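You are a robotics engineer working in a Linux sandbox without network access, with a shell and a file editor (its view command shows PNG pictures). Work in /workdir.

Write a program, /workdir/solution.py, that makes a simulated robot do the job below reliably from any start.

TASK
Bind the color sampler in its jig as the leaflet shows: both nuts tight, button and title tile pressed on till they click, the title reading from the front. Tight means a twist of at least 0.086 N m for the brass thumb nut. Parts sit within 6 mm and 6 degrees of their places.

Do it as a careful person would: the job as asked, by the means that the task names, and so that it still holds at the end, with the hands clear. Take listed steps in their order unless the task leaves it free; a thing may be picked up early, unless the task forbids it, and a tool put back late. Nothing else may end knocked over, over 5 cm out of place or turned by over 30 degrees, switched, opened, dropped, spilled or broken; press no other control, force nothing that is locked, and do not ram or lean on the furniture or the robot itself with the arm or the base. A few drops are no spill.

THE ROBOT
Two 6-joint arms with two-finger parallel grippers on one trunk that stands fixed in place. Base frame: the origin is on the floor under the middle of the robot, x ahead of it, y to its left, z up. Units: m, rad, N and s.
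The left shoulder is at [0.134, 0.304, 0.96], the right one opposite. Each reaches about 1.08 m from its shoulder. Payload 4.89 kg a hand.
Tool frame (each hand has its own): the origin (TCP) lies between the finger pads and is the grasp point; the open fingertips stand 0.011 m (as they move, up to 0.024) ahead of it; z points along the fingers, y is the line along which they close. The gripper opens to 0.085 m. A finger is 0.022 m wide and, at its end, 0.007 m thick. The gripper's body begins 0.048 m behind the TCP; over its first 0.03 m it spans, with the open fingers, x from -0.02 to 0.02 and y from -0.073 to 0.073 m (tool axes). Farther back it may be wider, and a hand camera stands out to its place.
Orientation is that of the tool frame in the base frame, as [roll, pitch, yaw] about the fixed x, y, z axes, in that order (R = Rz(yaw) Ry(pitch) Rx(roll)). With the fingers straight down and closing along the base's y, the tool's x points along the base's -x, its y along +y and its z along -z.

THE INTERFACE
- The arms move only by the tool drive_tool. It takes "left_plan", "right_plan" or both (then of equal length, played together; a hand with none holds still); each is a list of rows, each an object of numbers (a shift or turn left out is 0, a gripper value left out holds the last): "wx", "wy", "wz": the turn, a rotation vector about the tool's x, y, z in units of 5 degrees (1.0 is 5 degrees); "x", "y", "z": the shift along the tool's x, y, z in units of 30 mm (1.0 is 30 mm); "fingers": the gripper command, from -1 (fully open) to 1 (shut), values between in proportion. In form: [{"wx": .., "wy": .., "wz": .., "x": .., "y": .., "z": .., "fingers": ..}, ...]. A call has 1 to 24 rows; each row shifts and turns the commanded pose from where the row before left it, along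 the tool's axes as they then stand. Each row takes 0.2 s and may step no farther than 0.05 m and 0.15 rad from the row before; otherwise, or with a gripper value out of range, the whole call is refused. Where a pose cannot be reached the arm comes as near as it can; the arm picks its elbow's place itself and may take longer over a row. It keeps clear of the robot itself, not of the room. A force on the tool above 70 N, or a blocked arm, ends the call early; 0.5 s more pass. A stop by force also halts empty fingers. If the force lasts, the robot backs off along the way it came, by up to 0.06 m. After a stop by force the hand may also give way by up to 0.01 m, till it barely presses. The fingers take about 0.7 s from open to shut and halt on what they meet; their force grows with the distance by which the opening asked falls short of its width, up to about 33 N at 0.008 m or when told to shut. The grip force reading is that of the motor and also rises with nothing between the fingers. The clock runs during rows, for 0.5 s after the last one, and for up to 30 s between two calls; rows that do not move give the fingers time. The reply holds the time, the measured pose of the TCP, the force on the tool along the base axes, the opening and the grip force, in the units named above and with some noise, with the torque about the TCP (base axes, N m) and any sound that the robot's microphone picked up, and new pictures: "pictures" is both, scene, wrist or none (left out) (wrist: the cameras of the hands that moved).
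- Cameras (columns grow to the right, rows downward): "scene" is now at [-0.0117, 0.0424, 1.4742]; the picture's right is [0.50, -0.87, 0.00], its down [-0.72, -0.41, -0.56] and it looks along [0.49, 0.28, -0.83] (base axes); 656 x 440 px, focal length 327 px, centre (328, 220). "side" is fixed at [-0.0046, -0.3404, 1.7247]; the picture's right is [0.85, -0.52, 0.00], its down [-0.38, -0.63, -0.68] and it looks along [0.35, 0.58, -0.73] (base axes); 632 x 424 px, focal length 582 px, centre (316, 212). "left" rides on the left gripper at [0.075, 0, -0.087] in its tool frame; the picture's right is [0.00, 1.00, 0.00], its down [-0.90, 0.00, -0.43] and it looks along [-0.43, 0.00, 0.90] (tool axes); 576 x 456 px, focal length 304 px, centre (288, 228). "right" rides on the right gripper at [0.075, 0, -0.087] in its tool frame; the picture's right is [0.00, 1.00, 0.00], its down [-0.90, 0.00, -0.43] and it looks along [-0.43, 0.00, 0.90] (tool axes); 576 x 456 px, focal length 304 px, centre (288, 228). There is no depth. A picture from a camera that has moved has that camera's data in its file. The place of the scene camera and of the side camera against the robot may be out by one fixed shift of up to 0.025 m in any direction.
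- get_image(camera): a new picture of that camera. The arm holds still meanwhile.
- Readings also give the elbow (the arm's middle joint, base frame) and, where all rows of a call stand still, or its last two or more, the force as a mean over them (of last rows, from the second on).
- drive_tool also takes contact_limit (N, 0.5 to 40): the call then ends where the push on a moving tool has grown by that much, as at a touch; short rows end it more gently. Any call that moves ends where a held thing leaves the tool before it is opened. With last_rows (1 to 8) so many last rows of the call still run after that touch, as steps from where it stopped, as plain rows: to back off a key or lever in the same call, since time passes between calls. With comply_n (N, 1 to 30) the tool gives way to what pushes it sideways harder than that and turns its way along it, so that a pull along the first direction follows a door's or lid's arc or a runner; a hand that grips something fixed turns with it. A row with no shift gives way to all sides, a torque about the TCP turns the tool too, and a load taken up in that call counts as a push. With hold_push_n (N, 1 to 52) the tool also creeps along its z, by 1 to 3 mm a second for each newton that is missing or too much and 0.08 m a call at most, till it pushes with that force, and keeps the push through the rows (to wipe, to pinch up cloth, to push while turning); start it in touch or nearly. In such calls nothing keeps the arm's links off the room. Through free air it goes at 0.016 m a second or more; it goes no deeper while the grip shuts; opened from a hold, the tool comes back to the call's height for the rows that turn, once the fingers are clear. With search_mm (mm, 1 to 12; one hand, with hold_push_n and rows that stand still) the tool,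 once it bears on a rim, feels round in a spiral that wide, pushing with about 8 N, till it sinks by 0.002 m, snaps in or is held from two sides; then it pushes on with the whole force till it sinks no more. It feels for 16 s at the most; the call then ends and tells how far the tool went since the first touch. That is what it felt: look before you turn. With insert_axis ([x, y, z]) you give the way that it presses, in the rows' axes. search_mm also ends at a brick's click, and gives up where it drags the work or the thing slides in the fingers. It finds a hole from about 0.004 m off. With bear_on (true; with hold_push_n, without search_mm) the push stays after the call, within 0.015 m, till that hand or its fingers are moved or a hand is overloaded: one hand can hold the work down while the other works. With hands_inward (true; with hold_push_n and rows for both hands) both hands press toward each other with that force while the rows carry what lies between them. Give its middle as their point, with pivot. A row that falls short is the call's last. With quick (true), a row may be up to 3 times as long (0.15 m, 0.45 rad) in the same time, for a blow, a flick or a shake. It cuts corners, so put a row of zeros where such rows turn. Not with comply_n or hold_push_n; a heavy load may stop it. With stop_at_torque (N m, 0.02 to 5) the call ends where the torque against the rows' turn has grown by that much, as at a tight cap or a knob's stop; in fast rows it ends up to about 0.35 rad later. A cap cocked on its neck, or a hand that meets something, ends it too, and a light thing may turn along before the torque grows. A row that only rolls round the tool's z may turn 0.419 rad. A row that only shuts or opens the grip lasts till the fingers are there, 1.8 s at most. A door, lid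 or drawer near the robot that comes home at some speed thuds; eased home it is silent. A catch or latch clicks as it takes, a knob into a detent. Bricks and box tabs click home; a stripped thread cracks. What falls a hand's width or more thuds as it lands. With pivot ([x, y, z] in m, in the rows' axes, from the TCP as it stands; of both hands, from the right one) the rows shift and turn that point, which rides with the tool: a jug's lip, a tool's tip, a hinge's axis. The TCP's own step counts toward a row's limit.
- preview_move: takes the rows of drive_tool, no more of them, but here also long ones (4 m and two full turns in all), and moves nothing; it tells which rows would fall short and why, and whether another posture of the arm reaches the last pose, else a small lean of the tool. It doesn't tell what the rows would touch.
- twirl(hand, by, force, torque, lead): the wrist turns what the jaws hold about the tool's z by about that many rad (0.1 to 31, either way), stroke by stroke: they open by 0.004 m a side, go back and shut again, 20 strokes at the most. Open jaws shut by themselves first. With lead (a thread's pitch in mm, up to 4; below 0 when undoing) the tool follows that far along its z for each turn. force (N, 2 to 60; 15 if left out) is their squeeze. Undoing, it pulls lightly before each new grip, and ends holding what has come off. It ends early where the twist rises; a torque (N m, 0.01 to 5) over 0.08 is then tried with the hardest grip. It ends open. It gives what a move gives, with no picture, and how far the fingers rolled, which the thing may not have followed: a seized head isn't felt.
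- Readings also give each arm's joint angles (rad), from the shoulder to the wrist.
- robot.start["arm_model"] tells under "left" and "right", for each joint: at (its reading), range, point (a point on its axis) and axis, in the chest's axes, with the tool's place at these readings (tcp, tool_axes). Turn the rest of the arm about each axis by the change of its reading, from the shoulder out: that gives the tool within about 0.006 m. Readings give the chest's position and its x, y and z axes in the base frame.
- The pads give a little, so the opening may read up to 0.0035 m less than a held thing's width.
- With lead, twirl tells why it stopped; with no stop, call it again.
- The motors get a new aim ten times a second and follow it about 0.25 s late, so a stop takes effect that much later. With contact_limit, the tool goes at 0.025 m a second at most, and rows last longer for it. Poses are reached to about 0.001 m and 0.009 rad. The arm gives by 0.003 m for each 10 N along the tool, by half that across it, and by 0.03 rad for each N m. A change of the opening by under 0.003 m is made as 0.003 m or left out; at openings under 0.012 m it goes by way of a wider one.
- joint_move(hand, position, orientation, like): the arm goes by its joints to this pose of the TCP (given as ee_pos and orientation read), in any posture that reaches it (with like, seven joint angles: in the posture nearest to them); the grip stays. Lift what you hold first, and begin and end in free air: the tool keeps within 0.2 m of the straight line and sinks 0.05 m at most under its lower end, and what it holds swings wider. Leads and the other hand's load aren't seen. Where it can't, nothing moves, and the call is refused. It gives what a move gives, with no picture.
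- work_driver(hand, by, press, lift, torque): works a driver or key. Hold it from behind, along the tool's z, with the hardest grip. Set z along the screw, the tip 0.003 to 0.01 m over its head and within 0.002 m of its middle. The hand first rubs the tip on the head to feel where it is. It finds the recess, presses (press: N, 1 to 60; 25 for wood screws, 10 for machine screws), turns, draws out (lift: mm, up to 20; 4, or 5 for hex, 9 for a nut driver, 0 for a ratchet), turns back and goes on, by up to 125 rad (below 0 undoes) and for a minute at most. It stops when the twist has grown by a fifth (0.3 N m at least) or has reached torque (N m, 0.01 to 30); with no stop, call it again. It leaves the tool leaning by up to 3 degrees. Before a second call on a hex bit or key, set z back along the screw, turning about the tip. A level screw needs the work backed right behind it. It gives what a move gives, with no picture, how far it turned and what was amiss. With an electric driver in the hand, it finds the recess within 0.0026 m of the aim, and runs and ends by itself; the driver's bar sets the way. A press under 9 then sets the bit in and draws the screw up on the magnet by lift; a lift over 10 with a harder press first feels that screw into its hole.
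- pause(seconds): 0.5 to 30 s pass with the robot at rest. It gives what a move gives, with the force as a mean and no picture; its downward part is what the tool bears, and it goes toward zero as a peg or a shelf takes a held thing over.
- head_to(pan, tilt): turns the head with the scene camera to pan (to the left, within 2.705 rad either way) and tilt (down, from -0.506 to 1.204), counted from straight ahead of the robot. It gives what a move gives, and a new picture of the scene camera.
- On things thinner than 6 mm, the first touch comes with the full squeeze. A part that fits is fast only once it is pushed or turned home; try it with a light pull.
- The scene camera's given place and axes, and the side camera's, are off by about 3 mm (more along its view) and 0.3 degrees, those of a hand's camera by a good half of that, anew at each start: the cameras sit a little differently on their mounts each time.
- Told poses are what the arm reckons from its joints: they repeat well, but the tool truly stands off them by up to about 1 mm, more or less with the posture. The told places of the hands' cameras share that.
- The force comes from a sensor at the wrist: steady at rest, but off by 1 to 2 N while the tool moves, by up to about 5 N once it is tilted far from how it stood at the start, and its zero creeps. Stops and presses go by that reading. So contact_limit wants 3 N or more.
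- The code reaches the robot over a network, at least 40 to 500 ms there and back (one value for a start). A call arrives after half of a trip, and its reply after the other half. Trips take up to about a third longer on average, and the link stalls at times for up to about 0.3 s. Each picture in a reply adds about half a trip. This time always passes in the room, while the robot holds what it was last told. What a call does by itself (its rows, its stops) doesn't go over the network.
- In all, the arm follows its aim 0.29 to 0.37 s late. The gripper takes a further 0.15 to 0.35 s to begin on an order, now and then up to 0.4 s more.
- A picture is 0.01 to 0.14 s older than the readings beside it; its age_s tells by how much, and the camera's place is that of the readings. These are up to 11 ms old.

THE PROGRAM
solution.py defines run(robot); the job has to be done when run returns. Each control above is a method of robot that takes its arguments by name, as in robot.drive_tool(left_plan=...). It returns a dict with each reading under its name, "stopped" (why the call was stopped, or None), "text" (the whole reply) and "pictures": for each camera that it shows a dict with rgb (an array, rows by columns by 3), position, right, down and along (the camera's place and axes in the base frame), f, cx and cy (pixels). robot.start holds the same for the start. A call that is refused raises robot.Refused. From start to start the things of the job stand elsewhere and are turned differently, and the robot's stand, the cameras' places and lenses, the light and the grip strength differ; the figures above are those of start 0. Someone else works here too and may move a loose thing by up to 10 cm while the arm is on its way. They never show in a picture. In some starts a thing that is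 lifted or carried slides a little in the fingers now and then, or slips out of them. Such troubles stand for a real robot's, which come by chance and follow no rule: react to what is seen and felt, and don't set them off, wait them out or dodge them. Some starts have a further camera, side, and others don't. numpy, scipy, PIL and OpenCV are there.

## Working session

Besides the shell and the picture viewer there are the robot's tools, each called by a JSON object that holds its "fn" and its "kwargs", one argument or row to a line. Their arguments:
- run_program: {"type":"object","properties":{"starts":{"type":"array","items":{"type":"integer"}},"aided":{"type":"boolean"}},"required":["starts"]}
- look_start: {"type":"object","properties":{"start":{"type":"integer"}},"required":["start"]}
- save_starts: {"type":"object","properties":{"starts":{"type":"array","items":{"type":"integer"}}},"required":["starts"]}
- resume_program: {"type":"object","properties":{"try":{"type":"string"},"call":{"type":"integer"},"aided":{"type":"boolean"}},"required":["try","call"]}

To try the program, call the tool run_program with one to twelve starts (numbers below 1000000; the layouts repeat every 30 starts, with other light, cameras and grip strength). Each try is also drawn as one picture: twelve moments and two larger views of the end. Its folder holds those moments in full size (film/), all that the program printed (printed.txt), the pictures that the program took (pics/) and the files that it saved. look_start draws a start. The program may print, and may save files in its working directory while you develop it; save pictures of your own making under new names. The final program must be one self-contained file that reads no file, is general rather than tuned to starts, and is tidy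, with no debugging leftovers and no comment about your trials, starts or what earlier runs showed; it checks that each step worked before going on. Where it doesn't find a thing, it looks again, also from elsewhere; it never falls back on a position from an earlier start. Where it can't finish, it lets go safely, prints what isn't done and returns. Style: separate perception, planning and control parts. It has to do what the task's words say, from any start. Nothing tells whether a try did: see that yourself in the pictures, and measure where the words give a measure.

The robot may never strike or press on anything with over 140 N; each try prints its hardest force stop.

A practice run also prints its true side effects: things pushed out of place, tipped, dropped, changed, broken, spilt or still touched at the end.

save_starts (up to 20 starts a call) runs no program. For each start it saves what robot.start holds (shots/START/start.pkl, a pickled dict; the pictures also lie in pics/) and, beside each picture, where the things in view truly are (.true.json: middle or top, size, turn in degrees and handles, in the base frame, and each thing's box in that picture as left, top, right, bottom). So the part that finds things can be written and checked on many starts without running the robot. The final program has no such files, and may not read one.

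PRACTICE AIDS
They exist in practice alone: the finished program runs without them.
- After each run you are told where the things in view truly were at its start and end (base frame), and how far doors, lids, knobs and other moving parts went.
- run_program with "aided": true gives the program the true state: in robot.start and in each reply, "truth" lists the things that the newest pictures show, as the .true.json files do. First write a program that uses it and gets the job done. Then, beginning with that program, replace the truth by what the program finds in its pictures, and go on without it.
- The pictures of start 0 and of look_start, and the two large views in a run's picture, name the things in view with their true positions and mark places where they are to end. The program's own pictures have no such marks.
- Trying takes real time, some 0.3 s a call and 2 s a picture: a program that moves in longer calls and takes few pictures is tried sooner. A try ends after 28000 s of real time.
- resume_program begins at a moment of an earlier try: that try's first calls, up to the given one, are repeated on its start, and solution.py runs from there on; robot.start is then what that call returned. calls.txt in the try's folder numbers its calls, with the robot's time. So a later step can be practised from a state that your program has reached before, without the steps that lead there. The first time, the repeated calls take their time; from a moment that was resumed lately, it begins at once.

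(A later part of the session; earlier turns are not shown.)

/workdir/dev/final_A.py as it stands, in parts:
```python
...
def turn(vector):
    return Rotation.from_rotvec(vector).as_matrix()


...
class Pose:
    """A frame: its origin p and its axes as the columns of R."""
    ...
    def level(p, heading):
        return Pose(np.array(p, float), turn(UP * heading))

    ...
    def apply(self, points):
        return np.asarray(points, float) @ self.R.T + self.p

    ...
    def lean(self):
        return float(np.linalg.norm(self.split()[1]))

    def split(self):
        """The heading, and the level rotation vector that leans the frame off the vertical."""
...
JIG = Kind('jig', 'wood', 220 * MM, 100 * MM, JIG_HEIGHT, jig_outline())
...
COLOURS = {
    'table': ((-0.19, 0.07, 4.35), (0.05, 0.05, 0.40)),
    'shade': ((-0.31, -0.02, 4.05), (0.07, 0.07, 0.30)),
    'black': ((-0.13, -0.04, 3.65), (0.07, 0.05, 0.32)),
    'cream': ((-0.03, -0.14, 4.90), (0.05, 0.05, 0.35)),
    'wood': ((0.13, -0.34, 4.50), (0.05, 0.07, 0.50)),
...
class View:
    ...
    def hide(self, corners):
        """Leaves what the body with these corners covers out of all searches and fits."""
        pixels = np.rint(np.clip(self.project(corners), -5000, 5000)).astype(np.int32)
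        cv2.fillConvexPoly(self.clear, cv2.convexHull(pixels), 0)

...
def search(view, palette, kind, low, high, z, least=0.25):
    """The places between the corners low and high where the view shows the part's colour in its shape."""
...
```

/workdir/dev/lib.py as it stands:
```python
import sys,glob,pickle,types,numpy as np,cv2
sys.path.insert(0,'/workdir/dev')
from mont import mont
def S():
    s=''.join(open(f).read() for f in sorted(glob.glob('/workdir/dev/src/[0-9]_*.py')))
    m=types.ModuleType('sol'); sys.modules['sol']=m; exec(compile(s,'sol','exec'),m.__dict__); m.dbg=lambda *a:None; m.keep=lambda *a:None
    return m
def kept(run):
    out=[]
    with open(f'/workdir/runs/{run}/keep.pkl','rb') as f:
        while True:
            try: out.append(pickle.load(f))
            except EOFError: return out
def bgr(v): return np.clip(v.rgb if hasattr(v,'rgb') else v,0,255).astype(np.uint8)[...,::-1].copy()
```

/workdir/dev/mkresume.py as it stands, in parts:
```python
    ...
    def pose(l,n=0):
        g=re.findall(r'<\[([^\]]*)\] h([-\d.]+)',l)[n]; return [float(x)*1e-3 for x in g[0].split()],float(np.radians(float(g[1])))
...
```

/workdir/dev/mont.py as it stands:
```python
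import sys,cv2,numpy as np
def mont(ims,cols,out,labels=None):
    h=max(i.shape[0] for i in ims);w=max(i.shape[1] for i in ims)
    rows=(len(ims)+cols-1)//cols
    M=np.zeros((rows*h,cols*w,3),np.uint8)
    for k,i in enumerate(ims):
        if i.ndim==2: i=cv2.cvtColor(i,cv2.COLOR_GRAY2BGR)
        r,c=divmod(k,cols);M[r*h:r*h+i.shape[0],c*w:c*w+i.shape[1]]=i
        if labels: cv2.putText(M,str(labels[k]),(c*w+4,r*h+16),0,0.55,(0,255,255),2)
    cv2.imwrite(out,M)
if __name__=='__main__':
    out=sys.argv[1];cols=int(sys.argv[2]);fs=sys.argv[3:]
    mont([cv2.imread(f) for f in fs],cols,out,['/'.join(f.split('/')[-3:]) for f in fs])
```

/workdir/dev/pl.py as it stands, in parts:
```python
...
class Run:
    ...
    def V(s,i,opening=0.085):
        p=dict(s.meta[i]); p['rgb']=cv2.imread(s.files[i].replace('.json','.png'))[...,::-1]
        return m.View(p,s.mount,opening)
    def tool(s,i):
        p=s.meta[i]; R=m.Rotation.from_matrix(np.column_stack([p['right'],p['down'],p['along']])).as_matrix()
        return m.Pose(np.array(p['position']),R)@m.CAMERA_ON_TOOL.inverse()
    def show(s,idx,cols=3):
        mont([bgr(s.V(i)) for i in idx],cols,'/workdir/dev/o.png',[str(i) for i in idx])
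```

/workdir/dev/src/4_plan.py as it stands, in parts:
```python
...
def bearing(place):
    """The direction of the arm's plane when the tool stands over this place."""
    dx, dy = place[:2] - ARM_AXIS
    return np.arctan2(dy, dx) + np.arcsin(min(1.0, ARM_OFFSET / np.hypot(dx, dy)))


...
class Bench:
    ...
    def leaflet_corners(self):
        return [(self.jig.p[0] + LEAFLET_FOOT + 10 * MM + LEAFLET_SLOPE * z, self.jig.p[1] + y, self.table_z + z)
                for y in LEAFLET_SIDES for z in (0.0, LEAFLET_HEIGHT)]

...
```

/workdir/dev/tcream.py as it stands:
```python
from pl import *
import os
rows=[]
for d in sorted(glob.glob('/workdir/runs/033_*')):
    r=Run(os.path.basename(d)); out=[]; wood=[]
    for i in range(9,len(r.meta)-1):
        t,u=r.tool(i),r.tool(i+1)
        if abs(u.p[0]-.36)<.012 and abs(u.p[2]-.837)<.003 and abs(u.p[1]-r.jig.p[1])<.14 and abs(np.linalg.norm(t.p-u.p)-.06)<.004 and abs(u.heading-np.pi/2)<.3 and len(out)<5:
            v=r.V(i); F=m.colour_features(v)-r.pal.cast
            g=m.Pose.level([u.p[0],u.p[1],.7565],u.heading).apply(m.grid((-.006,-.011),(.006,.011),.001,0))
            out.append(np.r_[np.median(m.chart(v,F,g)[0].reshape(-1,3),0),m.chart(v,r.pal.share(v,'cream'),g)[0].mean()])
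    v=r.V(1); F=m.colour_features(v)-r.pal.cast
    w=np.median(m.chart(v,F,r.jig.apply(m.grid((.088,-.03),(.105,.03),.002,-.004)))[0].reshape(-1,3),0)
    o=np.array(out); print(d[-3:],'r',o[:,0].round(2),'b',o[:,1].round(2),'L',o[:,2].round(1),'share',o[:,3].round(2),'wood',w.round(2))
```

```bash
cd /workdir/dev; cat > tb2.py <<'E'
import re,glob,numpy as np
seen={}
for f in sorted(glob.glob('/workdir/runs/*/log.txt')):
    t=open(f).read()
    j=re.search(r'^JIG.*Fit\(pose=<\[\s*([\d.]+)\s+([\d.]+)',t,re.M)
    if not j: continue
    jy=float(j[2]); st=int(f.split('start')[1].split('/')[0]); done=set()
    for mm in re.finditer(r'^INSPECT (\w+ leaf|front cover) [\d.]+ Fit\(pose=<\[\s*([-\d.]+)\s+([-\d.]+)\s+([-\d.]+)\s*\] h([-\d.]+) lean\[\s*([-\d.]+)\s+([-\d.]+)\s*\].*True',t,re.M):
        if mm[1] in done: continue
        done.add(mm[1])
        x,y,z=map(float,mm.group(2,3,4)); dy=y-jy
        if abs(abs(dy)-285)>12 or abs(z-757)>2.5 or x>575 or x<385: seen[(st,mm[1])]=(f.split('/')[3],round(x),round(dy),round(z),mm[5],mm[6],mm[7])
for k,v in sorted(seen.items(),key=lambda kv:(kv[0][0]%30,kv[0])): print(k[0]%30,k,v)
E
python3 tb2.py
```

```text
0 (60, 'blue leaf') ('018_start60', 458, 270, 756, '95.89', '0.04', '-0.72')
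0 (60, 'green leaf') ('018_start60', 366, -266, 756, '82.17', '0.1', '0.3')
0 (60, 'red leaf') ('018_start60', 545, 271, 756, '92.85', '0.07', '-0.19')
0 (60, 'yellow leaf') ('018_start60', 342, 303, 756, '85.21', '-0.12', '0.56')
0 (120, 'blue leaf') ('028_start120', 457, 270, 756, '95.81', '-0.1', '-0.24')
0 (120, 'green leaf') ('028_start120', 366, -267, 756, '82.14', '-0.01', '-0.53')
0 (120, 'red leaf') ('028_start120', 545, 271, 756, '92.71', '0.23', '0.13')
0 (120, 'yellow leaf') ('028_start120', 342, 304, 756, '85.14', '0.11', '-0.3')
1 (61, 'green leaf') ('018_start61', 350, -276, 756, '85.61', '-0.03', '-0.76')
1 (61, 'yellow leaf') ('018_start61', 356, 278, 756, '86.14', '0.04', '0.45')
1 (121, 'green leaf') ('028_start121', 350, -276, 756, '85.73', '0.22', '-0.21')
1 (121, 'yellow leaf') ('028_start121', 355, 278, 757, '86.35', '0.18', '0.42')
2 (92, 'green leaf') ('020_start92', 347, -291, 756, '89.54', '-0.13', '0.04')
2 (92, 'yellow leaf') ('020_start92', 339, 285, 756, '91.05', '-0.08', '0.53')
3 (93, 'green leaf') ('020_start93', 348, -303, 757, '93.46', '-0.27', '-0.32')
3 (93, 'orange leaf') ('020_start93', 433, -304, 758, '91.21', '0.17', '-0.62')
3 (93, 'red leaf') ('020_start93', 569, 303, 757, '86.75', '-0.01', '-0.52')
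3 (93, 'yellow leaf') ('020_start93', 352, 281, 757, '99.44', '0.09', '0.23')
4 (94, 'green leaf') ('020_start94', 362, -301, 756, '81.36', '0.1', '-0.37')
4 (94, 'yellow leaf') ('020_start94', 350, 299, 756, '83.53', '0.14', '0.04')
5 (35, 'green leaf') ('027_start35', 346, -286, 756, '88.92', '0.21', '0.14')
5 (35, 'yellow leaf') ('027_start35', 322, 262, 755, '92.34', '0.13', '-24.95')
5 (65, 'blue leaf') ('018_start65', 429, 300, 756, '92.33', '0.14', '0.12')
5 (65, 'green leaf') ('027_start65', 346, -286, 756, '88.88', '0.34', '-0.69')
5 (65, 'orange leaf') ('018_start65', 437, -304, 756, '82.93', '-0.16', '-0.61')
5 (65, 'yellow leaf') ('027_start65', 322, 262, 755, '92.28', '-0.', '-24.53')
5 (125, 'blue leaf') ('025_start125', 429, 301, 756, '92.14', '-0.22', '0.25')
5 (125, 'green leaf') ('027_start125', 346, -286, 755, '88.57', '-0.32', '0.35')
5 (125, 'orange leaf') ('025_start125', 437, -304, 756, '82.80', '0.02', '-0.42')
5 (125, 'yellow leaf') ('027_start125', 322, 262, 755, '91.95', '0.12', '-24.72')
6 (36, 'green leaf') ('027_start36', 323, -272, 755, '89.32', '0.17', '-28.43')
6 (36, 'yellow leaf') ('027_start36', 362, 290, 756, '94.20', '0.13', '0.26')
6 (66, 'blue leaf') ('018_start66', 464, 270, 755, '92.16', '0.05', '-0.27')
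6 (66, 'green leaf') ('027_start66', 324, -272, 755, '89.34', '0.49', '-27.93')
6 (66, 'yellow leaf') ('027_start66', 360, 290, 755, '94.42', '-0.07', '0.62')
6 (126, 'blue leaf') ('028_start126', 467, 271, 757, '91.87', '0.27', '-0.41')
6 (126, 'green leaf') ('028_start126', 325, -273, 757, '89.39', '0.25', '-27.94')
6 (126, 'orange leaf') ('028_start126', 452, -297, 757, '92.69', '-0.17', '-0.63')
6 (126, 'yellow leaf') ('028_start126', 363, 291, 757, '94.29', '0.08', '0.55')
7 (37, 'red leaf') ('015_start37', 625, 274, 742, '83.85', '0.1', '-0.11')
7 (67, 'green leaf') ('018_start67', 361, -300, 756, '101.94', '-0.', '-0.41')
7 (67, 'orange leaf') ('018_start67', 464, -297, 756, '93.28', '0.13', '-0.03')
7 (67, 'red leaf') ('018_start67', 624, 274, 742, '84.06', '0.03', '-0.56')
7 (67, 'yellow leaf') ('018_start67', 341, 268, 756, '86.35', '0.03', '-0.16')
7 (127, 'green leaf') ('026_start127', 362, -300, 756, '101.91', '0.21', '-0.49')
7 (127, 'orange leaf') ('026_start127', 465, -297, 757, '93.27', '0.23', '0.12')
7 (127, 'red leaf') ('026_start127', 625, 274, 742, '83.98', '0.14', '0.23')
7 (127, 'yellow leaf') ('026_start127', 342, 269, 756, '86.40', '-0.02', '0.47')
8 (98, 'green leaf') ('020_start98', 346, -272, 756, '95.80', '0.', '0.3')
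8 (98, 'orange leaf') ('020_start98', 450, -298, 756, '92.20', '-0.04', '-0.03')
8 (98, 'yellow leaf') ('020_start98', 359, 304, 756, '85.05', '0.03', '0.24')
9 (99, 'green leaf') ('020_start99', 342, -295, 757, '82.16', '0.38', '-0.26')
9 (99, 'red leaf') ('020_start99', 549, 299, 756, '99.27', '0.29', '-0.51')
9 (99, 'yellow leaf') ('020_start99', 361, 298, 756, '91.91', '0.24', '-0.49')
10 (40, 'red leaf') ('015_start40', 601, 315, 753, '108.11', '0.08', '11.85')
10 (70, 'green leaf') ('018_start70', 332, -303, 755, '96.18', '-0.03', '0.16')
10 (70, 'orange leaf') ('018_start70', 433, -302, 756, '89.36', '0.11', '-0.24')
10 (70, 'red leaf') ('018_start70', 602, 315, 752, '108.14', '-0.16', '11.69')
10 (70, 'yellow leaf') ('018_start70', 352, 287, 756, '95.12', '-0.03', '-0.')
10 (130, 'green leaf') ('023_start130', 333, -302, 756, '96.13', '-0.15', '-0.37')
10 (130, 'orange leaf') ('023_start130', 434, -302, 757, '89.28', '-0.02', '-0.35')
10 (130, 'red leaf') ('023_start130', 602, 316, 753, '108.04', '0.21', '11.38')
10 (130, 'yellow leaf') ('023_start130', 353, 288, 757, '94.99', '-0.1', '0.27')
11 (101, 'green leaf') ('020_start101', 333, -268, 756, '94.83', '-0.16', '0.06')
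11 (101, 'orange leaf') ('020_start101', 427, -273, 756, '91.73', '-0.09', '0.38')
11 (101, 'yellow leaf') ('020_start101', 351, 285, 756, '83.83', '-0.24', '0.67')
12 (42, 'red leaf') ('019_start42', 599, 299, 752, '83.63', '0.3', '15.47')
12 (102, 'green leaf') ('020_start102', 344, -298, 756, '88.25', '0.28', '-0.97')
12 (102, 'orange leaf') ('020_start102', 439, -303, 756, '89.07', '0.18', '-0.45')
12 (102, 'red leaf') ('020_start102', 600, 300, 752, '83.53', '-0.03', '15.59')
12 (102, 'yellow leaf') ('020_start102', 345, 303, 757, '79.40', '0.13', '-0.1')
13 (103, 'green leaf') ('020_start103', 353, -308, 756, '95.58', '0.25', '0.3')
13 (103, 'red leaf') ('020_start103', 545, 272, 756, '84.08', '0.18', '-0.33')
13 (103, 'yellow leaf') ('020_start103', 331, 273, 756, '95.66', '-0.27', '0.5')
14 (44, 'red leaf') ('015_start44', 587, 308, 755, '99.75', '0.07', '18.97')
14 (74, 'green leaf') ('018_start74', 357, -279, 756, '94.62', '0.07', '0.03')
14 (74, 'red leaf') ('019_start74', 586, 307, 756, '99.60', '0.34', '19.34')
14 (74, 'yellow leaf') ('018_start74', 362, 292, 757, '91.27', '0.39', '0.1')
14 (134, 'green leaf') ('023_start134', 357, -280, 756, '95.50', '0.24', '-0.4')
14 (134, 'red leaf') ('023_start134', 586, 308, 756, '99.77', '0.46', '19.28')
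14 (134, 'yellow leaf') ('023_start134', 362, 292, 757, '92.21', '0.28', '0.28')
15 (105, 'green leaf') ('020_start105', 358, -297, 756, '97.74', '-0.12', '-0.03')
15 (105, 'yellow leaf') ('020_start105', 351, 294, 757, '98.42', '-0.08', '0.62')
16 (76, 'green leaf') ('018_start76', 347, -282, 757, '74.68', '-0.02', '0.03')
16 (76, 'red leaf') ('018_start76', 644, 300, 742, '83.14', '-0.08', '-0.66')
16 (76, 'yellow leaf') ('018_start76', 352, 272, 757, '85.22', '0.14', '-0.12')
16 (136, 'green leaf') ('023_start136', 347, -282, 756, '75.09', '-0.02', '-0.4')
16 (136, 'red leaf') ('023_start136', 642, 300, 743, '83.59', '0.16', '-0.5')
16 (136, 'yellow leaf') ('023_start136', 351, 271, 757, '85.65', '0.25', '-0.08')
17 (47, 'green leaf') ('027_start47', 322, -265, 756, '89.96', '0.05', '-28.59')
17 (47, 'yellow leaf') ('027_start47', 337, 298, 756, '100.82', '-0.2', '0.46')
17 (77, 'green leaf') ('027_start77', 324, -266, 756, '90.13', '-0.08', '-28.55')
17 (77, 'yellow leaf') ('027_start77', 338, 298, 757, '100.93', '-0.1', '0.28')
17 (107, 'green leaf') ('027_start107', 323, -265, 754, '89.97', '0.28', '-28.77')
17 (107, 'yellow leaf') ('027_start107', 338, 298, 756, '100.85', '0.05', '1.29')
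17 (137, 'green leaf') ('028_start137', 323, -265, 756, '89.88', '0.27', '-28.52')
17 (137, 'yellow leaf') ('028_start137', 337, 298, 756, '100.85', '-0.05', '0.7')
18 (78, 'green leaf') ('018_start78', 333, -279, 755, '82.95', '-0.04', '-0.08')
18 (78, 'yellow leaf') ('018_start78', 353, 292, 756, '81.69', '0.02', '0.2')
19 (79, 'green leaf') ('018_start79', 349, -282, 756, '101.37', '0.4', '-0.19')
19 (79, 'yellow leaf') ('018_start79', 351, 287, 756, '86.54', '0.28', '0.04')
20 (110, 'blue leaf') ('028_start110', 450, 261, 756, '91.85', '0.16', '0.15')
20 (110, 'green leaf') ('028_start110', 353, -279, 755, '95.73', '0.21', '-0.06')
20 (110, 'yellow leaf') ('028_start110', 354, 268, 756, '97.40', '-0.24', '0.62')
21 (111, 'green leaf') ('020_start111', 346, -276, 755, '94.67', '0.26', '-0.03')
21 (111, 'yellow leaf') ('020_start111', 335, 273, 756, '94.98', '0.25', '0.49')
22 (112, 'green leaf') ('020_start112', 355, -297, 755, '86.78', '-0.16', '-0.36')
22 (112, 'yellow leaf') ('020_start112', 363, 299, 756, '82.55', '0.11', '-0.25')
23 (83, 'green leaf') ('018_start83', 366, -274, 756, '80.66', '-0.15', '-0.13')
23 (83, 'yellow leaf') ('018_start83', 330, 266, 756, '89.57', '0.07', '-0.17')
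24 (114, 'green leaf') ('022_start114', 352, -272, 756, '78.72', '0.52', '-0.16')
24 (114, 'orange leaf') ('022_start114', 463, -299, 757, '95.67', '0.35', '0.08')
24 (114, 'yellow leaf') ('022_start114', 330, 283, 756, '87.39', '0.01', '0.33')
25 (115, 'blue leaf') ('024_start115', 449, 268, 756, '87.65', '-0.06', '-0.47')
25 (115, 'green leaf') ('022_start115', 356, -266, 756, '82.99', '-0.01', '-0.41')
25 (115, 'yellow leaf') ('022_start115', 362, 284, 756, '83.72', '-0.', '0.09')
26 (116, 'green leaf') ('022_start116', 342, -276, 755, '81.40', '0.06', '-0.32')
26 (116, 'red leaf') ('022_start116', 580, 308, 755, '94.98', '0.23', '-0.28')
26 (116, 'yellow leaf') ('022_start116', 355, 268, 756, '91.16', '-0.1', '-0.1')
27 (57, 'red leaf') ('015_start57', 641, 292, 742, '75.45', '-0.39', '-1.13')
27 (117, 'green leaf') ('023_start117', 363, -265, 756, '87.13', '0.27', '-0.39')
27 (117, 'orange leaf') ('023_start117', 453, -304, 756, '86.67', '0.08', '-0.62')
27 (117, 'red leaf') ('023_start117', 641, 292, 741, '75.48', '0.03', '0.57')
27 (117, 'yellow leaf') ('023_start117', 364, 277, 757, '87.49', '0.12', '0.85')
28 (58, 'red leaf') ('019_start58', 593, 309, 754, '97.46', '0.43', '17.77')
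28 (118, 'green leaf') ('023_start118', 348, -289, 756, '93.34', '-0.05', '-0.23')
28 (118, 'red leaf') ('023_start118', 592, 309, 753, '97.12', '-0.25', '17.56')
28 (118, 'yellow leaf') ('023_start118', 336, 284, 756, '82.60', '0.11', '0.07')
29 (119, 'blue leaf') ('026_start119', 448, 268, 756, '90.51', '0.05', '-0.45')
29 (119, 'green leaf') ('026_start119', 338, -275, 756, '94.99', '-0.02', '-0.33')
29 (119, 'yellow leaf') ('026_start119', 347, 304, 757, '74.64', '0.14', '0.03')
```

```bash
cd /workdir/dev; cat > tb2.py <<'E'
import re,glob,numpy as np
from lib import *
m=S()
def fore(p,lean):
    z=m.turn([lean[0],lean[1],0])@m.UP
    w=p+0.242*z
    return m.Pose.level(w,m.bearing(w)).apply([-0.06,0.195,0])
for f in sorted(glob.glob('/workdir/runs/*/log.txt')):
    t=open(f).read()
    j=re.search(r'^JIG.*Fit\(pose=<\[\s*([\d.]+)\s+([\d.]+)',t,re.M)
    if not j: continue
    jy=float(j[2])/1e3; best=(1,)
    for mm in re.finditer(r'^    t([\d.]+) <\[\s*([-\d.]+)\s+([-\d.]+)\s+([-\d.]+)\s*\] h([-\d.]+) lean\[\s*([-\d.]+)\s+([-\d.]+)\s*\]>(.*)',t,re.M):
        p=np.array(list(map(float,mm.group(2,3,4))))/1e3
        if p[1]-jy<.27: continue
        c=jy+.45-fore(p,np.radians([float(mm[6]),float(mm[7])]))[1]
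        if c<best[0]: best=(c,mm[1],(p*1e3).round(),mm[6],mm[7],'LEANT' if 'leant' in mm[8] else '')
    if best[0]<.022 or 'leant' in t: print(f.split('/')[3],round(jy*1e3),round(best[0]*1e3,1),best[1:], 'leant' in t)
E
python3 tb2.py; grep -h "leant" ../runs/*/log.txt | sed 's/.*\(the left [a-z ]* leant.*\)/\1/' | cut -c1-100 | sort | uniq -c
```

```text
015_start40 315 10.5 ('62.2', array([603., 630., 790.]), '1.88', '6.48', '') False
015_start44 315 16.0 ('54.9', array([578., 624., 837.]), '-0.13', '0.19', '') False
015_start57 266 9.7 ('73.3', array([641., 559., 760.]), '0.1', '-0.06', '') False
018_start70 316 9.0 ('485.8', array([594., 631., 836.]), '-0.18', '-0.25', '') False
018_start74 315 18.7 ('850.8', array([580., 622., 837.]), '0.12', '-0.08', '') False
018_start76 314 13.9 ('470.7', array([643., 614., 835.]), '-0.01', '-0.09', '') False
018_start77 265 18.1 ('844.6', array([560., 560., 770.]), '0.11', '0.21', '') False
019_start42 315 14.3 ('110.5', array([551., 622., 835.]), '-2.23', '3.02', '') False
019_start58 315 14.2 ('54.3', array([586., 625., 837.]), '-0.22', '-0.06', '') False
019_start74 315 18.9 ('53.8', array([580., 622., 837.]), '0.', '-0.02', '') False
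020_start102 314 12.7 ('518.0', array([601., 613., 783.]), '-1.27', '5.76', '') False
022_start116 316 16.6 ('512.5', array([580., 624., 769.]), '-0.14', '0.31', '') False
023_start117 264 9.7 ('713.8', array([640., 555., 760.]), '-0.1', '0.06', '') False
023_start118 315 13.5 ('625.6', array([596., 624., 784.]), '1.14', '5.74', '') False
023_start130 315 9.5 ('537.4', array([597., 629., 838.]), '0.15', '0.12', '') False
023_start134 315 13.9 ('545.7', array([582., 627., 836.]), '-0.01', '0.09', '') False
023_start136 316 13.9 ('637.5', array([642., 615., 760.]), '-0.12', '-0.02', '') False
023_start137 266 17.9 ('558.5', array([559., 562., 771.]), '-0.', '0.03', '') False
025_start119 314 -0.9 ('1952.8', array([556., 648., 840.]), '-0.92', '0.38', 'LEANT') True
026_start127 314 5.9 ('2309.9', array([704., 614., 836.]), '-0.2', '0.58', '') False
026_start137 266 16.5 ('986.3', array([463., 588., 836.]), '-0.92', '-0.09', '') False
028_start137 266 17.1 ('1101.3', array([558., 562., 836.]), '-0.12', '0.09', '') False
      1 the left forearm leant on something, up to 13 N stops so far: 2
      1 the left forearm leant on something, up to 14 N stops so far: 1
      1 the left forearm leant on something, up to 4 N stops so far: 1
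      1 the left forearm leant on something, up to 45 N stops so far: 1
      1 the left forearm leant on something, up to 46 N stops so far: 2
      1 the left forearm leant on something, up to 7 N stops so far: 2
      1 the left wrist leant on something, up to 115 N stops so far: 2, the hardest at 70 N
      2 the left wrist leant on something, up to 52 N hardest press of base, trunk or arm so far: 76 N stops
      1 the left wrist leant on something, up to 81 N hardest press of base, trunk or arm so far: 76 N stops
```

```bash
cd /workdir; grep "leant" runs/*/log.txt | sed 's/ F \[.*\(the left [a-z ]* leant[^N]*N\).*/ \1/' | cut -c1-200; grep -h -B3 -A12 "^GRIP" runs/028_start137/log.txt | grep "^GRIP" | head -5
```

```text
runs/025_start119/log.txt:    t1625.7 <[553.93 650.29 835.52] h90.18 lean[-0.52  0.2 ]> the left forearm leant on something, up to 45 N
runs/025_start119/log.txt:    t1627.3 <[553.73 650.09 839.32] h90.13 lean[-0.52  0.2 ]> the left forearm leant on something, up to 14 N
runs/025_start119/log.txt:    t1630.7 <[491.53 322.69 839.82] h90.13 lean[-0.52  0.2 ]> the left forearm leant on something, up to 4 N
runs/025_start119/log.txt:    t1951.2 <[555.83 648.29 830.72] h89.89 lean[-0.86  0.32]> the left forearm leant on something, up to 46 N
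runs/025_start119/log.txt:    t1952.8 <[555.83 647.99 840.42] h89.89 lean[-0.92  0.38]> the left forearm leant on something, up to 13 N
runs/025_start119/log.txt:    t1957.0 <[ 419.73  317.69 1006.52] h-179.88 lean[ -0.86 -11.12]> the left forearm leant on something, up to 7 N
runs/029_start121/log.txt:    t1779.0 <[476.85 143.13 839.18] h91.60 lean[56.02 -0.16]> the left wrist leant on something, up to 115 N
runs/029_start121/log.txt:    t1899.4 <[477.25 132.13 838.58] h90.86 lean[56.27  0.33]> the left wrist leant on something, up to 81 N
runs/029_start121/log.txt:    t1904.8 <[388.35 404.93 833.28] h177.27 lean[-0.22 -0.28]> the left wrist leant on something, up to 52 N
runs/029_start121/log.txt:    t2131.8 <[477.85 144.13 838.18] h94.98 lean[56.37  0.35]> the left wrist leant on something, up to 52 N
GRIP [(13.7, [0, -3], 54), (8.5, [51, -3], 54), (8.8, [68, -3], 54)]
GRIP [(8.9, [0, -1], 57), (5.2, [-51, -1], 57), (5.6, [-68, -1], 57)]
GRIP [(11.6, [0, 3], 57), (2.5, [0, 0], 24), (2.5, [0, 0], 24)]
GRIP [(0.0, [0, 0], 58), (0.0, [0, 0], 58), (0.2, [8, 0], 58)]
GRIP [(4.5, [0, 0], 58), (3.2, [17, 0], 58), (3.4, [68, 0], 58)]
```

```bash
cd /workdir/dev; time python3 tcream.py; cat > ta.py <<'E'
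from pl import *
r=Run('033_start156'); r.show([1,91,92,99,110,111])
E
python3 ta.py
```

```text
151 r [-0.02 -0.02 -0.01 -0.05 -0.02] b [-0.16 -0.18 -0.16 -0.19 -0.16] L [5.  5.  5.  4.7 5. ] share [1.   1.   1.   0.99 1.  ] wood [ 0.14 -0.34  4.63]
155 r [-0.01 -0.02 -0.01 -0.02 -0.02] b [-0.18 -0.16 -0.2  -0.2  -0.16] L [4.7 4.8 4.5 4.6 4.8] share [0.98 1.   0.96 0.98 1.  ] wood [ 0.14 -0.34  4.53]
156 r [0.07 0.04 0.07 0.04 0.07] b [-0.28 -0.22 -0.28 -0.2  -0.28] L [4.8 4.9 4.8 5.  4.8] share [0.06 0.66 0.06 0.91 0.06] wood [ 0.11 -0.32  4.44]
157 r [-0.02 -0.02 -0.02 -0.02 -0.03] b [-0.19 -0.17 -0.17 -0.17 -0.2 ] L [4.8 5.  4.9 4.9 4.6] share [0.99 1.   1.   1.   0.98] wood [ 0.14 -0.36  4.68]
160 r [-0.02 -0.02 -0.03 -0.02 -0.05] b [-0.17 -0.21 -0.18 -0.17 -0.22] L [4.8 4.5 4.7 4.7 4.5] share [1.   0.97 0.99 0.99 0.97] wood [ 0.14 -0.35  4.63]
162 r [-0.   -0.01  0.01 -0.03 -0.  ] b [-0.13 -0.15 -0.14 -0.16 -0.14] L [5.  5.  5.1 4.9 5.1] share [1. 1. 1. 1. 1.] wood [ 0.15 -0.33  4.62]
164 r [-0.02 -0.01 -0.01 -0.01 -0.02] b [-0.15 -0.2  -0.16 -0.17 -0.2 ] L [4.9 4.7 4.9 4.7 4.7] share [1.   0.99 1.   0.99 0.99] wood [ 0.14 -0.34  4.54]
166 r [ 0.01  0.01  0.01  0.   -0.  ] b [-0.18 -0.23 -0.21 -0.17 -0.23] L [4.8 4.6 4.6 4.8 4.5] share [0.98 0.85 0.88 0.99 0.87] wood [ 0.14 -0.33  4.47]
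167 r [-0.04 -0.02 -0.03 -0.01 -0.05] b [-0.19 -0.18 -0.16 -0.17 -0.18] L [4.8 4.8 5.  4.9 4.7] share [0.99 0.99 1.   0.99 0.99] wood [ 0.11 -0.34  4.68]
170 r [-0.04 -0.04 -0.03 -0.06 -0.03] b [-0.22 -0.22 -0.18 -0.23 -0.14] L [4.3 4.2 4.6 4.2 4.7] share [0.92 0.85 0.98 0.87 1.  ] wood [ 0.13 -0.36  4.29]
177 r [-0.04 -0.05 -0.05 -0.04 -0.07] b [-0.15 -0.15 -0.14 -0.17 -0.16] L [4.8 4.8 4.8 4.6 4.6] share [1.   1.   1.   0.99 0.99] wood [ 0.12 -0.33  4.62]
178 r [-0.04 -0.03 -0.02 -0.05 -0.02] b [-0.17 -0.15 -0.16 -0.18 -0.16] L [4.8 4.8 4.9 4.6 4.9] share [1.   1.   1.   0.99 1.  ] wood [ 0.13 -0.33  4.65]
real	0m21.686s
user	0m21.896s
sys	0m1.996s
```

View /workdir/dev/o.png

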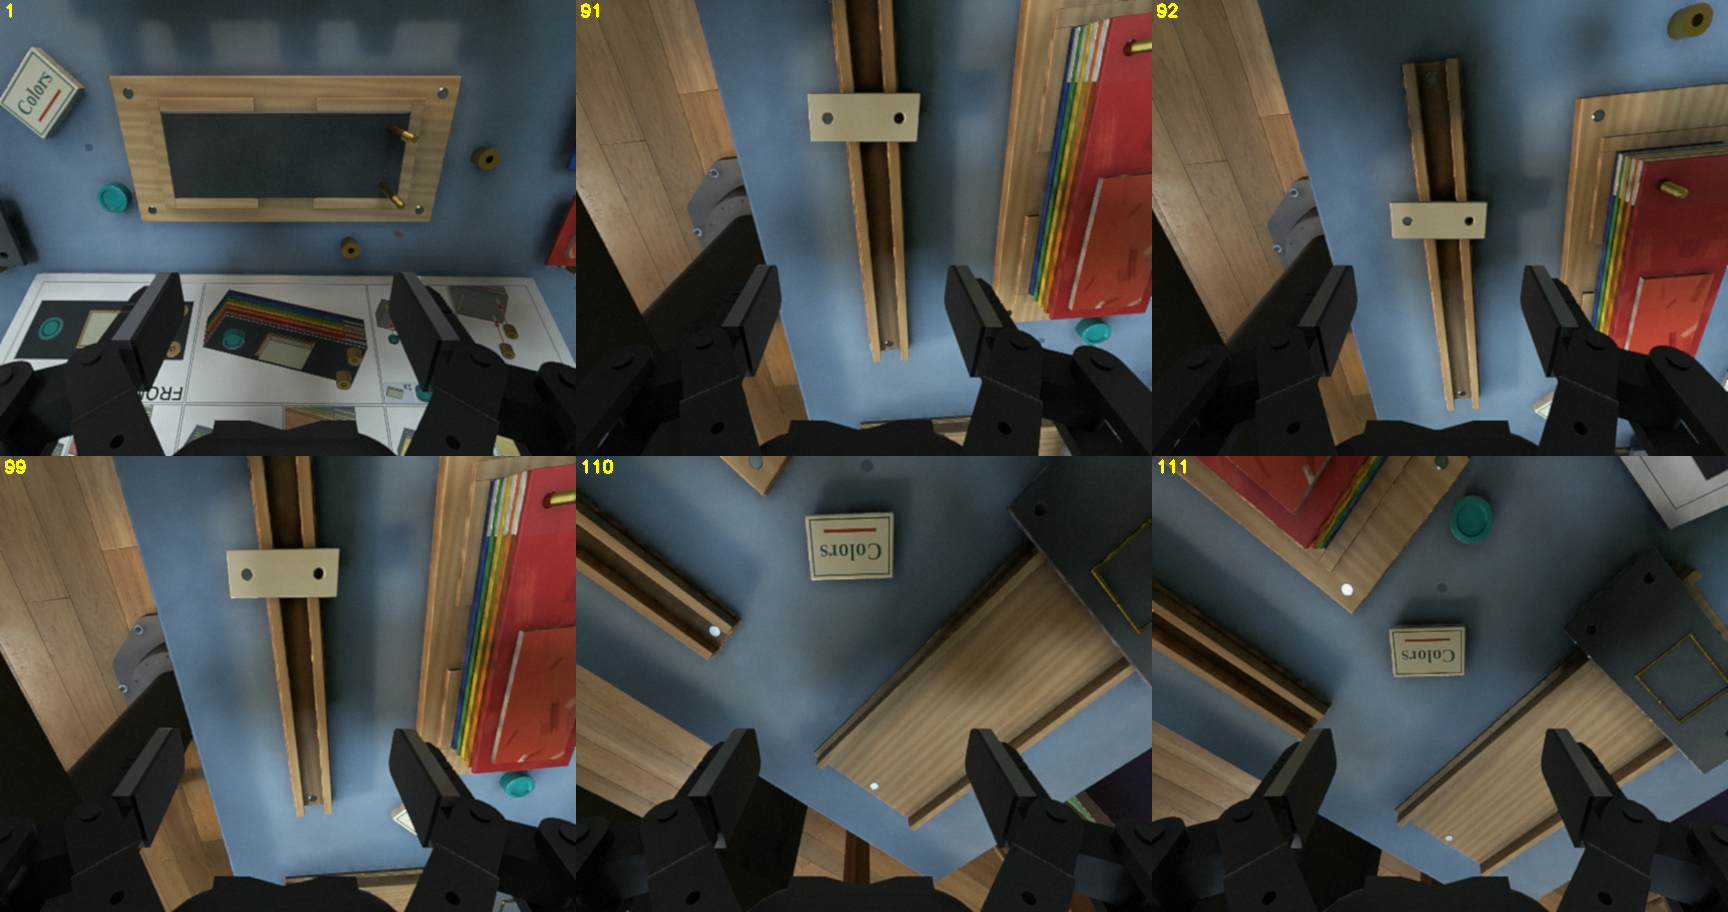

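```bash
cd /workdir/dev; cat > tcr2.py <<'E'
from pl import *
import os
runs={}
for d in sorted(glob.glob('/workdir/runs/0[123]*')):
    n=os.path.basename(d)
    if int(n[:3]) in (18,20,22,23,24,25,26,27,28,33): runs[n.split('_')[1]]=n
models={'old':((-0.03,-0.14,4.90),(0.05,0.05,0.35)),'new':((-0.005,-0.185,4.85),(0.055,0.065,0.3))}
part=int(sys.argv[1])
for n in list(runs.values())[part::2]:
    m.COLOURS['cream']=models['old']
    try: r=Run(n)
    except Exception as e: print(n,'skip',repr(e)[:50]); continue
    line=n
    for name,mod in models.items():
        m.COLOURS['cream']=mod
        v0=r.V(0); y=v0.tool.p[1]
        js=m.search(v0,r.pal,m.JIG,(0.3,y-.25),(0.65,y+.25),m.TABLE_Z+.008,0.3)
        vs=[r.V(i) for i in (6,7,8)]; b=r.bench; true=[];false=[];tile=[]
        for v in vs: v.hide(b.leaflet_corners())
        S_=[s for v in vs for s in m.search(v,r.pal,m.SPACER,b.low,b.high,b.racked_z)]
        S_.sort(key=lambda s:-s.score); D=[]
        for s in S_:
            if all(np.linalg.norm(s.pose.p-o.pose.p)>.015 for o in D): D.append(s)
        for s in D: (true if abs(s.pose.p[0]-.36)<.015 and abs(s.pose.p[1]-b.jig.p[1])<.16 else false).append(round(s.score,2))
        T=sorted((round(s.score,2) for v in vs for s in m.search(v,r.pal,m.TILE,b.low,b.high,b.table_z+.008) if abs(s.pose.p[0]-.36)>.02),reverse=True)
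        line+=f' | {name} jig {js[0].score:.2f} sp {len(true)} {min(true[:5]):.2f} f{false[:3]} t{T[:1]}'
    print(line,flush=True)
E
(python3 tcr2.py 0 > /tmp/c0.txt 2>&1 &  python3 tcr2.py 1 > /tmp/c1.txt 2>&1; wait); cat /tmp/c0.txt /tmp/c1.txt | sed 's/_start/ /' | cut -c1-170
```

```text
018 60 | old jig 0.90 sp 5 0.83 f[0.42] t[0.91] | new jig 0.88 sp 5 0.81 f[0.42] t[0.9]
027 65 | old jig 0.89 sp 5 0.90 f[0.47, 0.4, 0.31] t[0.9] | new jig 0.87 sp 5 0.83 f[0.47, 0.4, 0.29] t[0.86]
018 67 | old jig 0.89 sp 5 0.62 f[0.6, 0.48] t[0.97] | new jig 0.86 sp 5 0.60 f[0.57, 0.49] t[0.97]
018 74 | old jig 0.90 sp 4 0.91 f[0.47, 0.36, 0.25] t[0.98] | new jig 0.88 sp 4 0.88 f[0.48, 0.36] t[0.98]
027 77 | old jig 0.87 sp 5 0.75 f[0.48, 0.35, 0.32] t[0.95] | new jig 0.81 sp 5 0.61 f[0.47, 0.32, 0.32] t[0.93]
018 79 | old jig 0.76 sp 5 0.40 f[0.46, 0.43, 0.43] t[0.96] | new jig 0.65 sp 5 0.26 f[0.51, 0.51, 0.49] t[0.95]
020 101 | old jig 0.88 sp 5 0.92 f[0.46] t[0.99] | new jig 0.80 sp 5 0.86 f[0.46, 0.32] t[0.98]
020 103 | old jig 0.86 sp 5 0.88 f[0.47, 0.47, 0.41] t[0.98] | new jig 0.84 sp 5 0.81 f[0.47, 0.47, 0.32] t[0.98]
028 110 | old jig 0.87 sp 5 0.88 f[0.46, 0.43, 0.35] t[0.97] | new jig 0.83 sp 5 0.79 f[0.46, 0.43, 0.41] t[0.97]
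020 112 | old jig 0.88 sp 6 0.91 f[0.44, 0.32] t[0.92] | new jig 0.86 sp 6 0.86 f[0.43, 0.29] t[0.91]
020 93 | old jig 0.90 sp 5 0.92 f[0.48, 0.31] t[0.95] | new jig 0.89 sp 5 0.84 f[0.49, 0.27] t[0.94]
020 98 | old jig 0.89 sp 5 0.91 f[0.48, 0.45, 0.32] t[0.91] | new jig 0.87 sp 5 0.89 f[0.47, 0.42, 0.29] t[0.91]
022 114 | old jig 0.88 sp 5 0.94 f[0.5, 0.28, 0.26] t[0.99] | new jig 0.86 sp 5 0.93 f[0.51, 0.32, 0.3] t[0.98]
022 116 | old jig 0.91 sp 6 0.93 f[0.48, 0.28, 0.25] t[0.99] | new jig 0.89 sp 6 0.87 f[0.49, 0.25] t[0.98]
023 118 | old jig 0.89 sp 5 0.91 f[0.48, 0.32] t[0.96] | new jig 0.87 sp 5 0.82 f[0.5, 0.3] t[0.97]
028 120 | old jig 0.89 sp 5 0.93 f[0.43, 0.32, 0.26] t[0.92] | new jig 0.88 sp 5 0.87 f[0.42, 0.3] t[0.91]
027 125 | old jig 0.88 sp 6 0.92 f[0.5] t[0.94] | new jig 0.86 sp 6 0.86 f[0.52] t[0.92]
026 127 | old jig 0.90 sp 5 0.84 f[0.58, 0.5, 0.42] t[0.99] | new jig 0.87 sp 5 0.70 f[0.56, 0.5, 0.41] t[0.98]
023 134 | old jig 0.89 sp 5 0.91 f[0.46, 0.28, 0.27] t[0.98] | new jig 0.88 sp 5 0.84 f[0.46, 0.27, 0.25] t[0.98]
028 137 | old jig 0.89 sp 5 0.94 f[0.46, 0.45, 0.39] t[0.96] | new jig 0.86 sp 5 0.89 f[0.47, 0.44, 0.38] t[0.97]
027 35 | old jig 0.90 sp 6 0.84 f[0.49, 0.32, 0.32] t[0.98] | new jig 0.87 sp 6 0.73 f[0.49, 0.29, 0.28] t[0.98]
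027 47 | old jig 0.89 sp 5 0.94 f[0.45, 0.41, 0.4] t[0.95] | new jig 0.85 sp 5 0.92 f[0.44, 0.4, 0.39] t[0.95]
033 155 | old jig 0.90 sp 5 0.91 f[0.49, 0.33, 0.29] t[0.98] | new jig 0.88 sp 5 0.84 f[0.51, 0.33] t[0.97]
033 157 | old jig 0.91 sp 5 0.93 f[0.64, 0.48, 0.43] t[0.98] | new jig 0.89 sp 5 0.89 f[0.63, 0.49, 0.42] t[0.98]
033 162 | old jig 0.91 sp 5 0.93 f[0.47, 0.31, 0.3] t[0.98] | new jig 0.87 sp 5 0.90 f[0.47, 0.3, 0.27] t[0.98]
033 166 | old jig 0.91 sp 5 0.87 f[0.48, 0.35, 0.32] t[0.98] | new jig 0.88 sp 5 0.76 f[0.49, 0.32, 0.31] t[0.96]
033 170 | old jig 0.89 sp 5 0.93 f[0.46, 0.31, 0.28] t[0.97] | new jig 0.87 sp 5 0.90 f[0.47, 0.3, 0.26] t[0.97]
033 178 | old jig 0.90 sp 5 0.93 f[0.49, 0.3] t[0.97] | new jig 0.88 sp 5 0.88 f[0.49, 0.27] t[0.97]
018 61 | old jig 0.90 sp 4 0.93 f[0.47, 0.41, 0.36] t[0.97] | new jig 0.87 sp 4 0.90 f[0.46, 0.4, 0.39] t[0.97]
027 66 | old jig 0.90 sp 6 0.92 f[0.49, 0.44, 0.35] t[0.98] | new jig 0.87 sp 6 0.84 f[0.52, 0.42, 0.33] t[0.97]
018 70 | old jig 0.90 sp 5 0.75 f[0.42] t[0.94] | new jig 0.88 sp 5 0.74 f[0.42] t[0.93]
018 76 | old jig 0.89 sp 4 0.94 f[0.45, 0.41] t[0.98] | new jig 0.88 sp 4 0.93 f[0.46, 0.41] t[0.97]
018 78 | old jig 0.89 sp 5 0.76 f[0.46] t[0.97] | new jig 0.87 sp 5 0.75 f[0.47] t[0.97]
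018 83 | old jig 0.89 sp 5 0.70 f[0.53, 0.44, 0.36] t[0.96] | new jig 0.87 sp 5 0.70 f[0.51, 0.44] t[0.96]
020 102 | old jig 0.91 sp 5 0.92 f[0.49, 0.32, 0.28] t[0.99] | new jig 0.89 sp 5 0.85 f[0.49, 0.3, 0.28] t[0.99]
020 105 | old jig 0.89 sp 5 0.93 f[0.48, 0.4] t[0.99] | new jig 0.88 sp 5 0.90 f[0.49, 0.4] t[0.99]
020 111 | old jig 0.90 sp 6 0.92 f[0.47, 0.43, 0.3] t[0.98] | new jig 0.88 sp 6 0.84 f[0.47, 0.41, 0.27] t[0.98]
020 92 | old jig 0.90 sp 5 0.90 f[0.49, 0.47, 0.32] t[0.99] | new jig 0.87 sp 5 0.78 f[0.47, 0.47, 0.29] t[0.98]
020 94 | old jig 0.90 sp 6 0.92 f[0.62, 0.47, 0.37] t[0.96] | new jig 0.89 sp 6 0.86 f[0.6, 0.48, 0.36] t[0.96]
020 99 | old jig 0.86 sp 5 0.87 f[0.47, 0.41, 0.4] t[0.9] | new jig 0.83 sp 5 0.86 f[0.51, 0.47, 0.45] t[0.89]
024 115 | old jig 0.88 sp 6 0.89 f[0.44, 0.4] t[0.88] | new jig 0.83 sp 6 0.79 f[0.45, 0.38] t[0.85]
023 117 | old jig 0.87 sp 5 0.79 f[0.47, 0.32, 0.28] t[0.96] | new jig 0.80 sp 5 0.65 f[0.46, 0.44, 0.3] t[0.92]
026 119 | old jig 0.89 sp 5 0.95 f[0.46, 0.37, 0.33] t[0.96] | new jig 0.87 sp 5 0.91 f[0.46, 0.36, 0.32] t[0.97]
028 121 | old jig 0.89 sp 5 0.91 f[0.49, 0.4, 0.28] t[0.99] | new jig 0.87 sp 5 0.83 f[0.49, 0.39] t[0.98]
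028 126 | old jig 0.90 sp 5 0.93 f[0.5, 0.42, 0.36] t[0.99] | new jig 0.88 sp 5 0.86 f[0.52, 0.4, 0.35] t[0.98]
023 130 | old jig 0.89 sp 5 0.93 f[0.47, 0.33, 0.26] t[0.97] | new jig 0.87 sp 5 0.87 f[0.48, 0.32] t[0.97]
023 136 | old jig 0.89 sp 5 0.84 f[0.47, 0.33] t[0.89] | new jig 0.84 sp 5 0.76 f[0.47, 0.33, 0.31] t[0.83]
027 107 | old jig 0.89 sp 5 0.90 f[0.47, 0.42, 0.36] t[0.98] | new jig 0.84 sp 5 0.81 f[0.47, 0.4, 0.34] t[0.96]
027 36 | old jig 0.88 sp 5 0.91 f[0.49, 0.45, 0.43] t[0.99] | new jig 0.86 sp 5 0.81 f[0.51, 0.44, 0.41] t[0.98]
033 151 | old jig 0.90 sp 5 0.94 f[0.47, 0.42, 0.28] t[0.98] | new jig 0.88 sp 5 0.89 f[0.47, 0.39] t[0.97]
033 156 | old jig 0.87 sp 5 0.90 f[0.51, 0.49, 0.48] t[0.99] | new jig 0.85 sp 5 0.81 f[0.53, 0.46, 0.37] t[0.98]
033 160 | old jig 0.90 sp 5 0.93 f[0.47, 0.3, 0.3] t[0.94] | new jig 0.87 sp 5 0.88 f[0.48, 0.28, 0.26] t[0.93]
033 164 | old jig 0.90 sp 6 0.91 f[0.45, 0.31] t[0.96] | new jig 0.88 sp 5 0.84 f[0.46, 0.35, 0.28] t[0.95]
033 167 | old jig 0.89 sp 5 0.88 f[0.46, 0.45, 0.37] t[0.97] | new jig 0.84 sp 5 0.76 f[0.44, 0.42, 0.39] t[0.96]
033 177 | old jig 0.89 sp 6 0.90 f[0.47, 0.28] t[0.97] | new jig 0.85 sp 6 0.82 f[0.46] t[0.95]
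```

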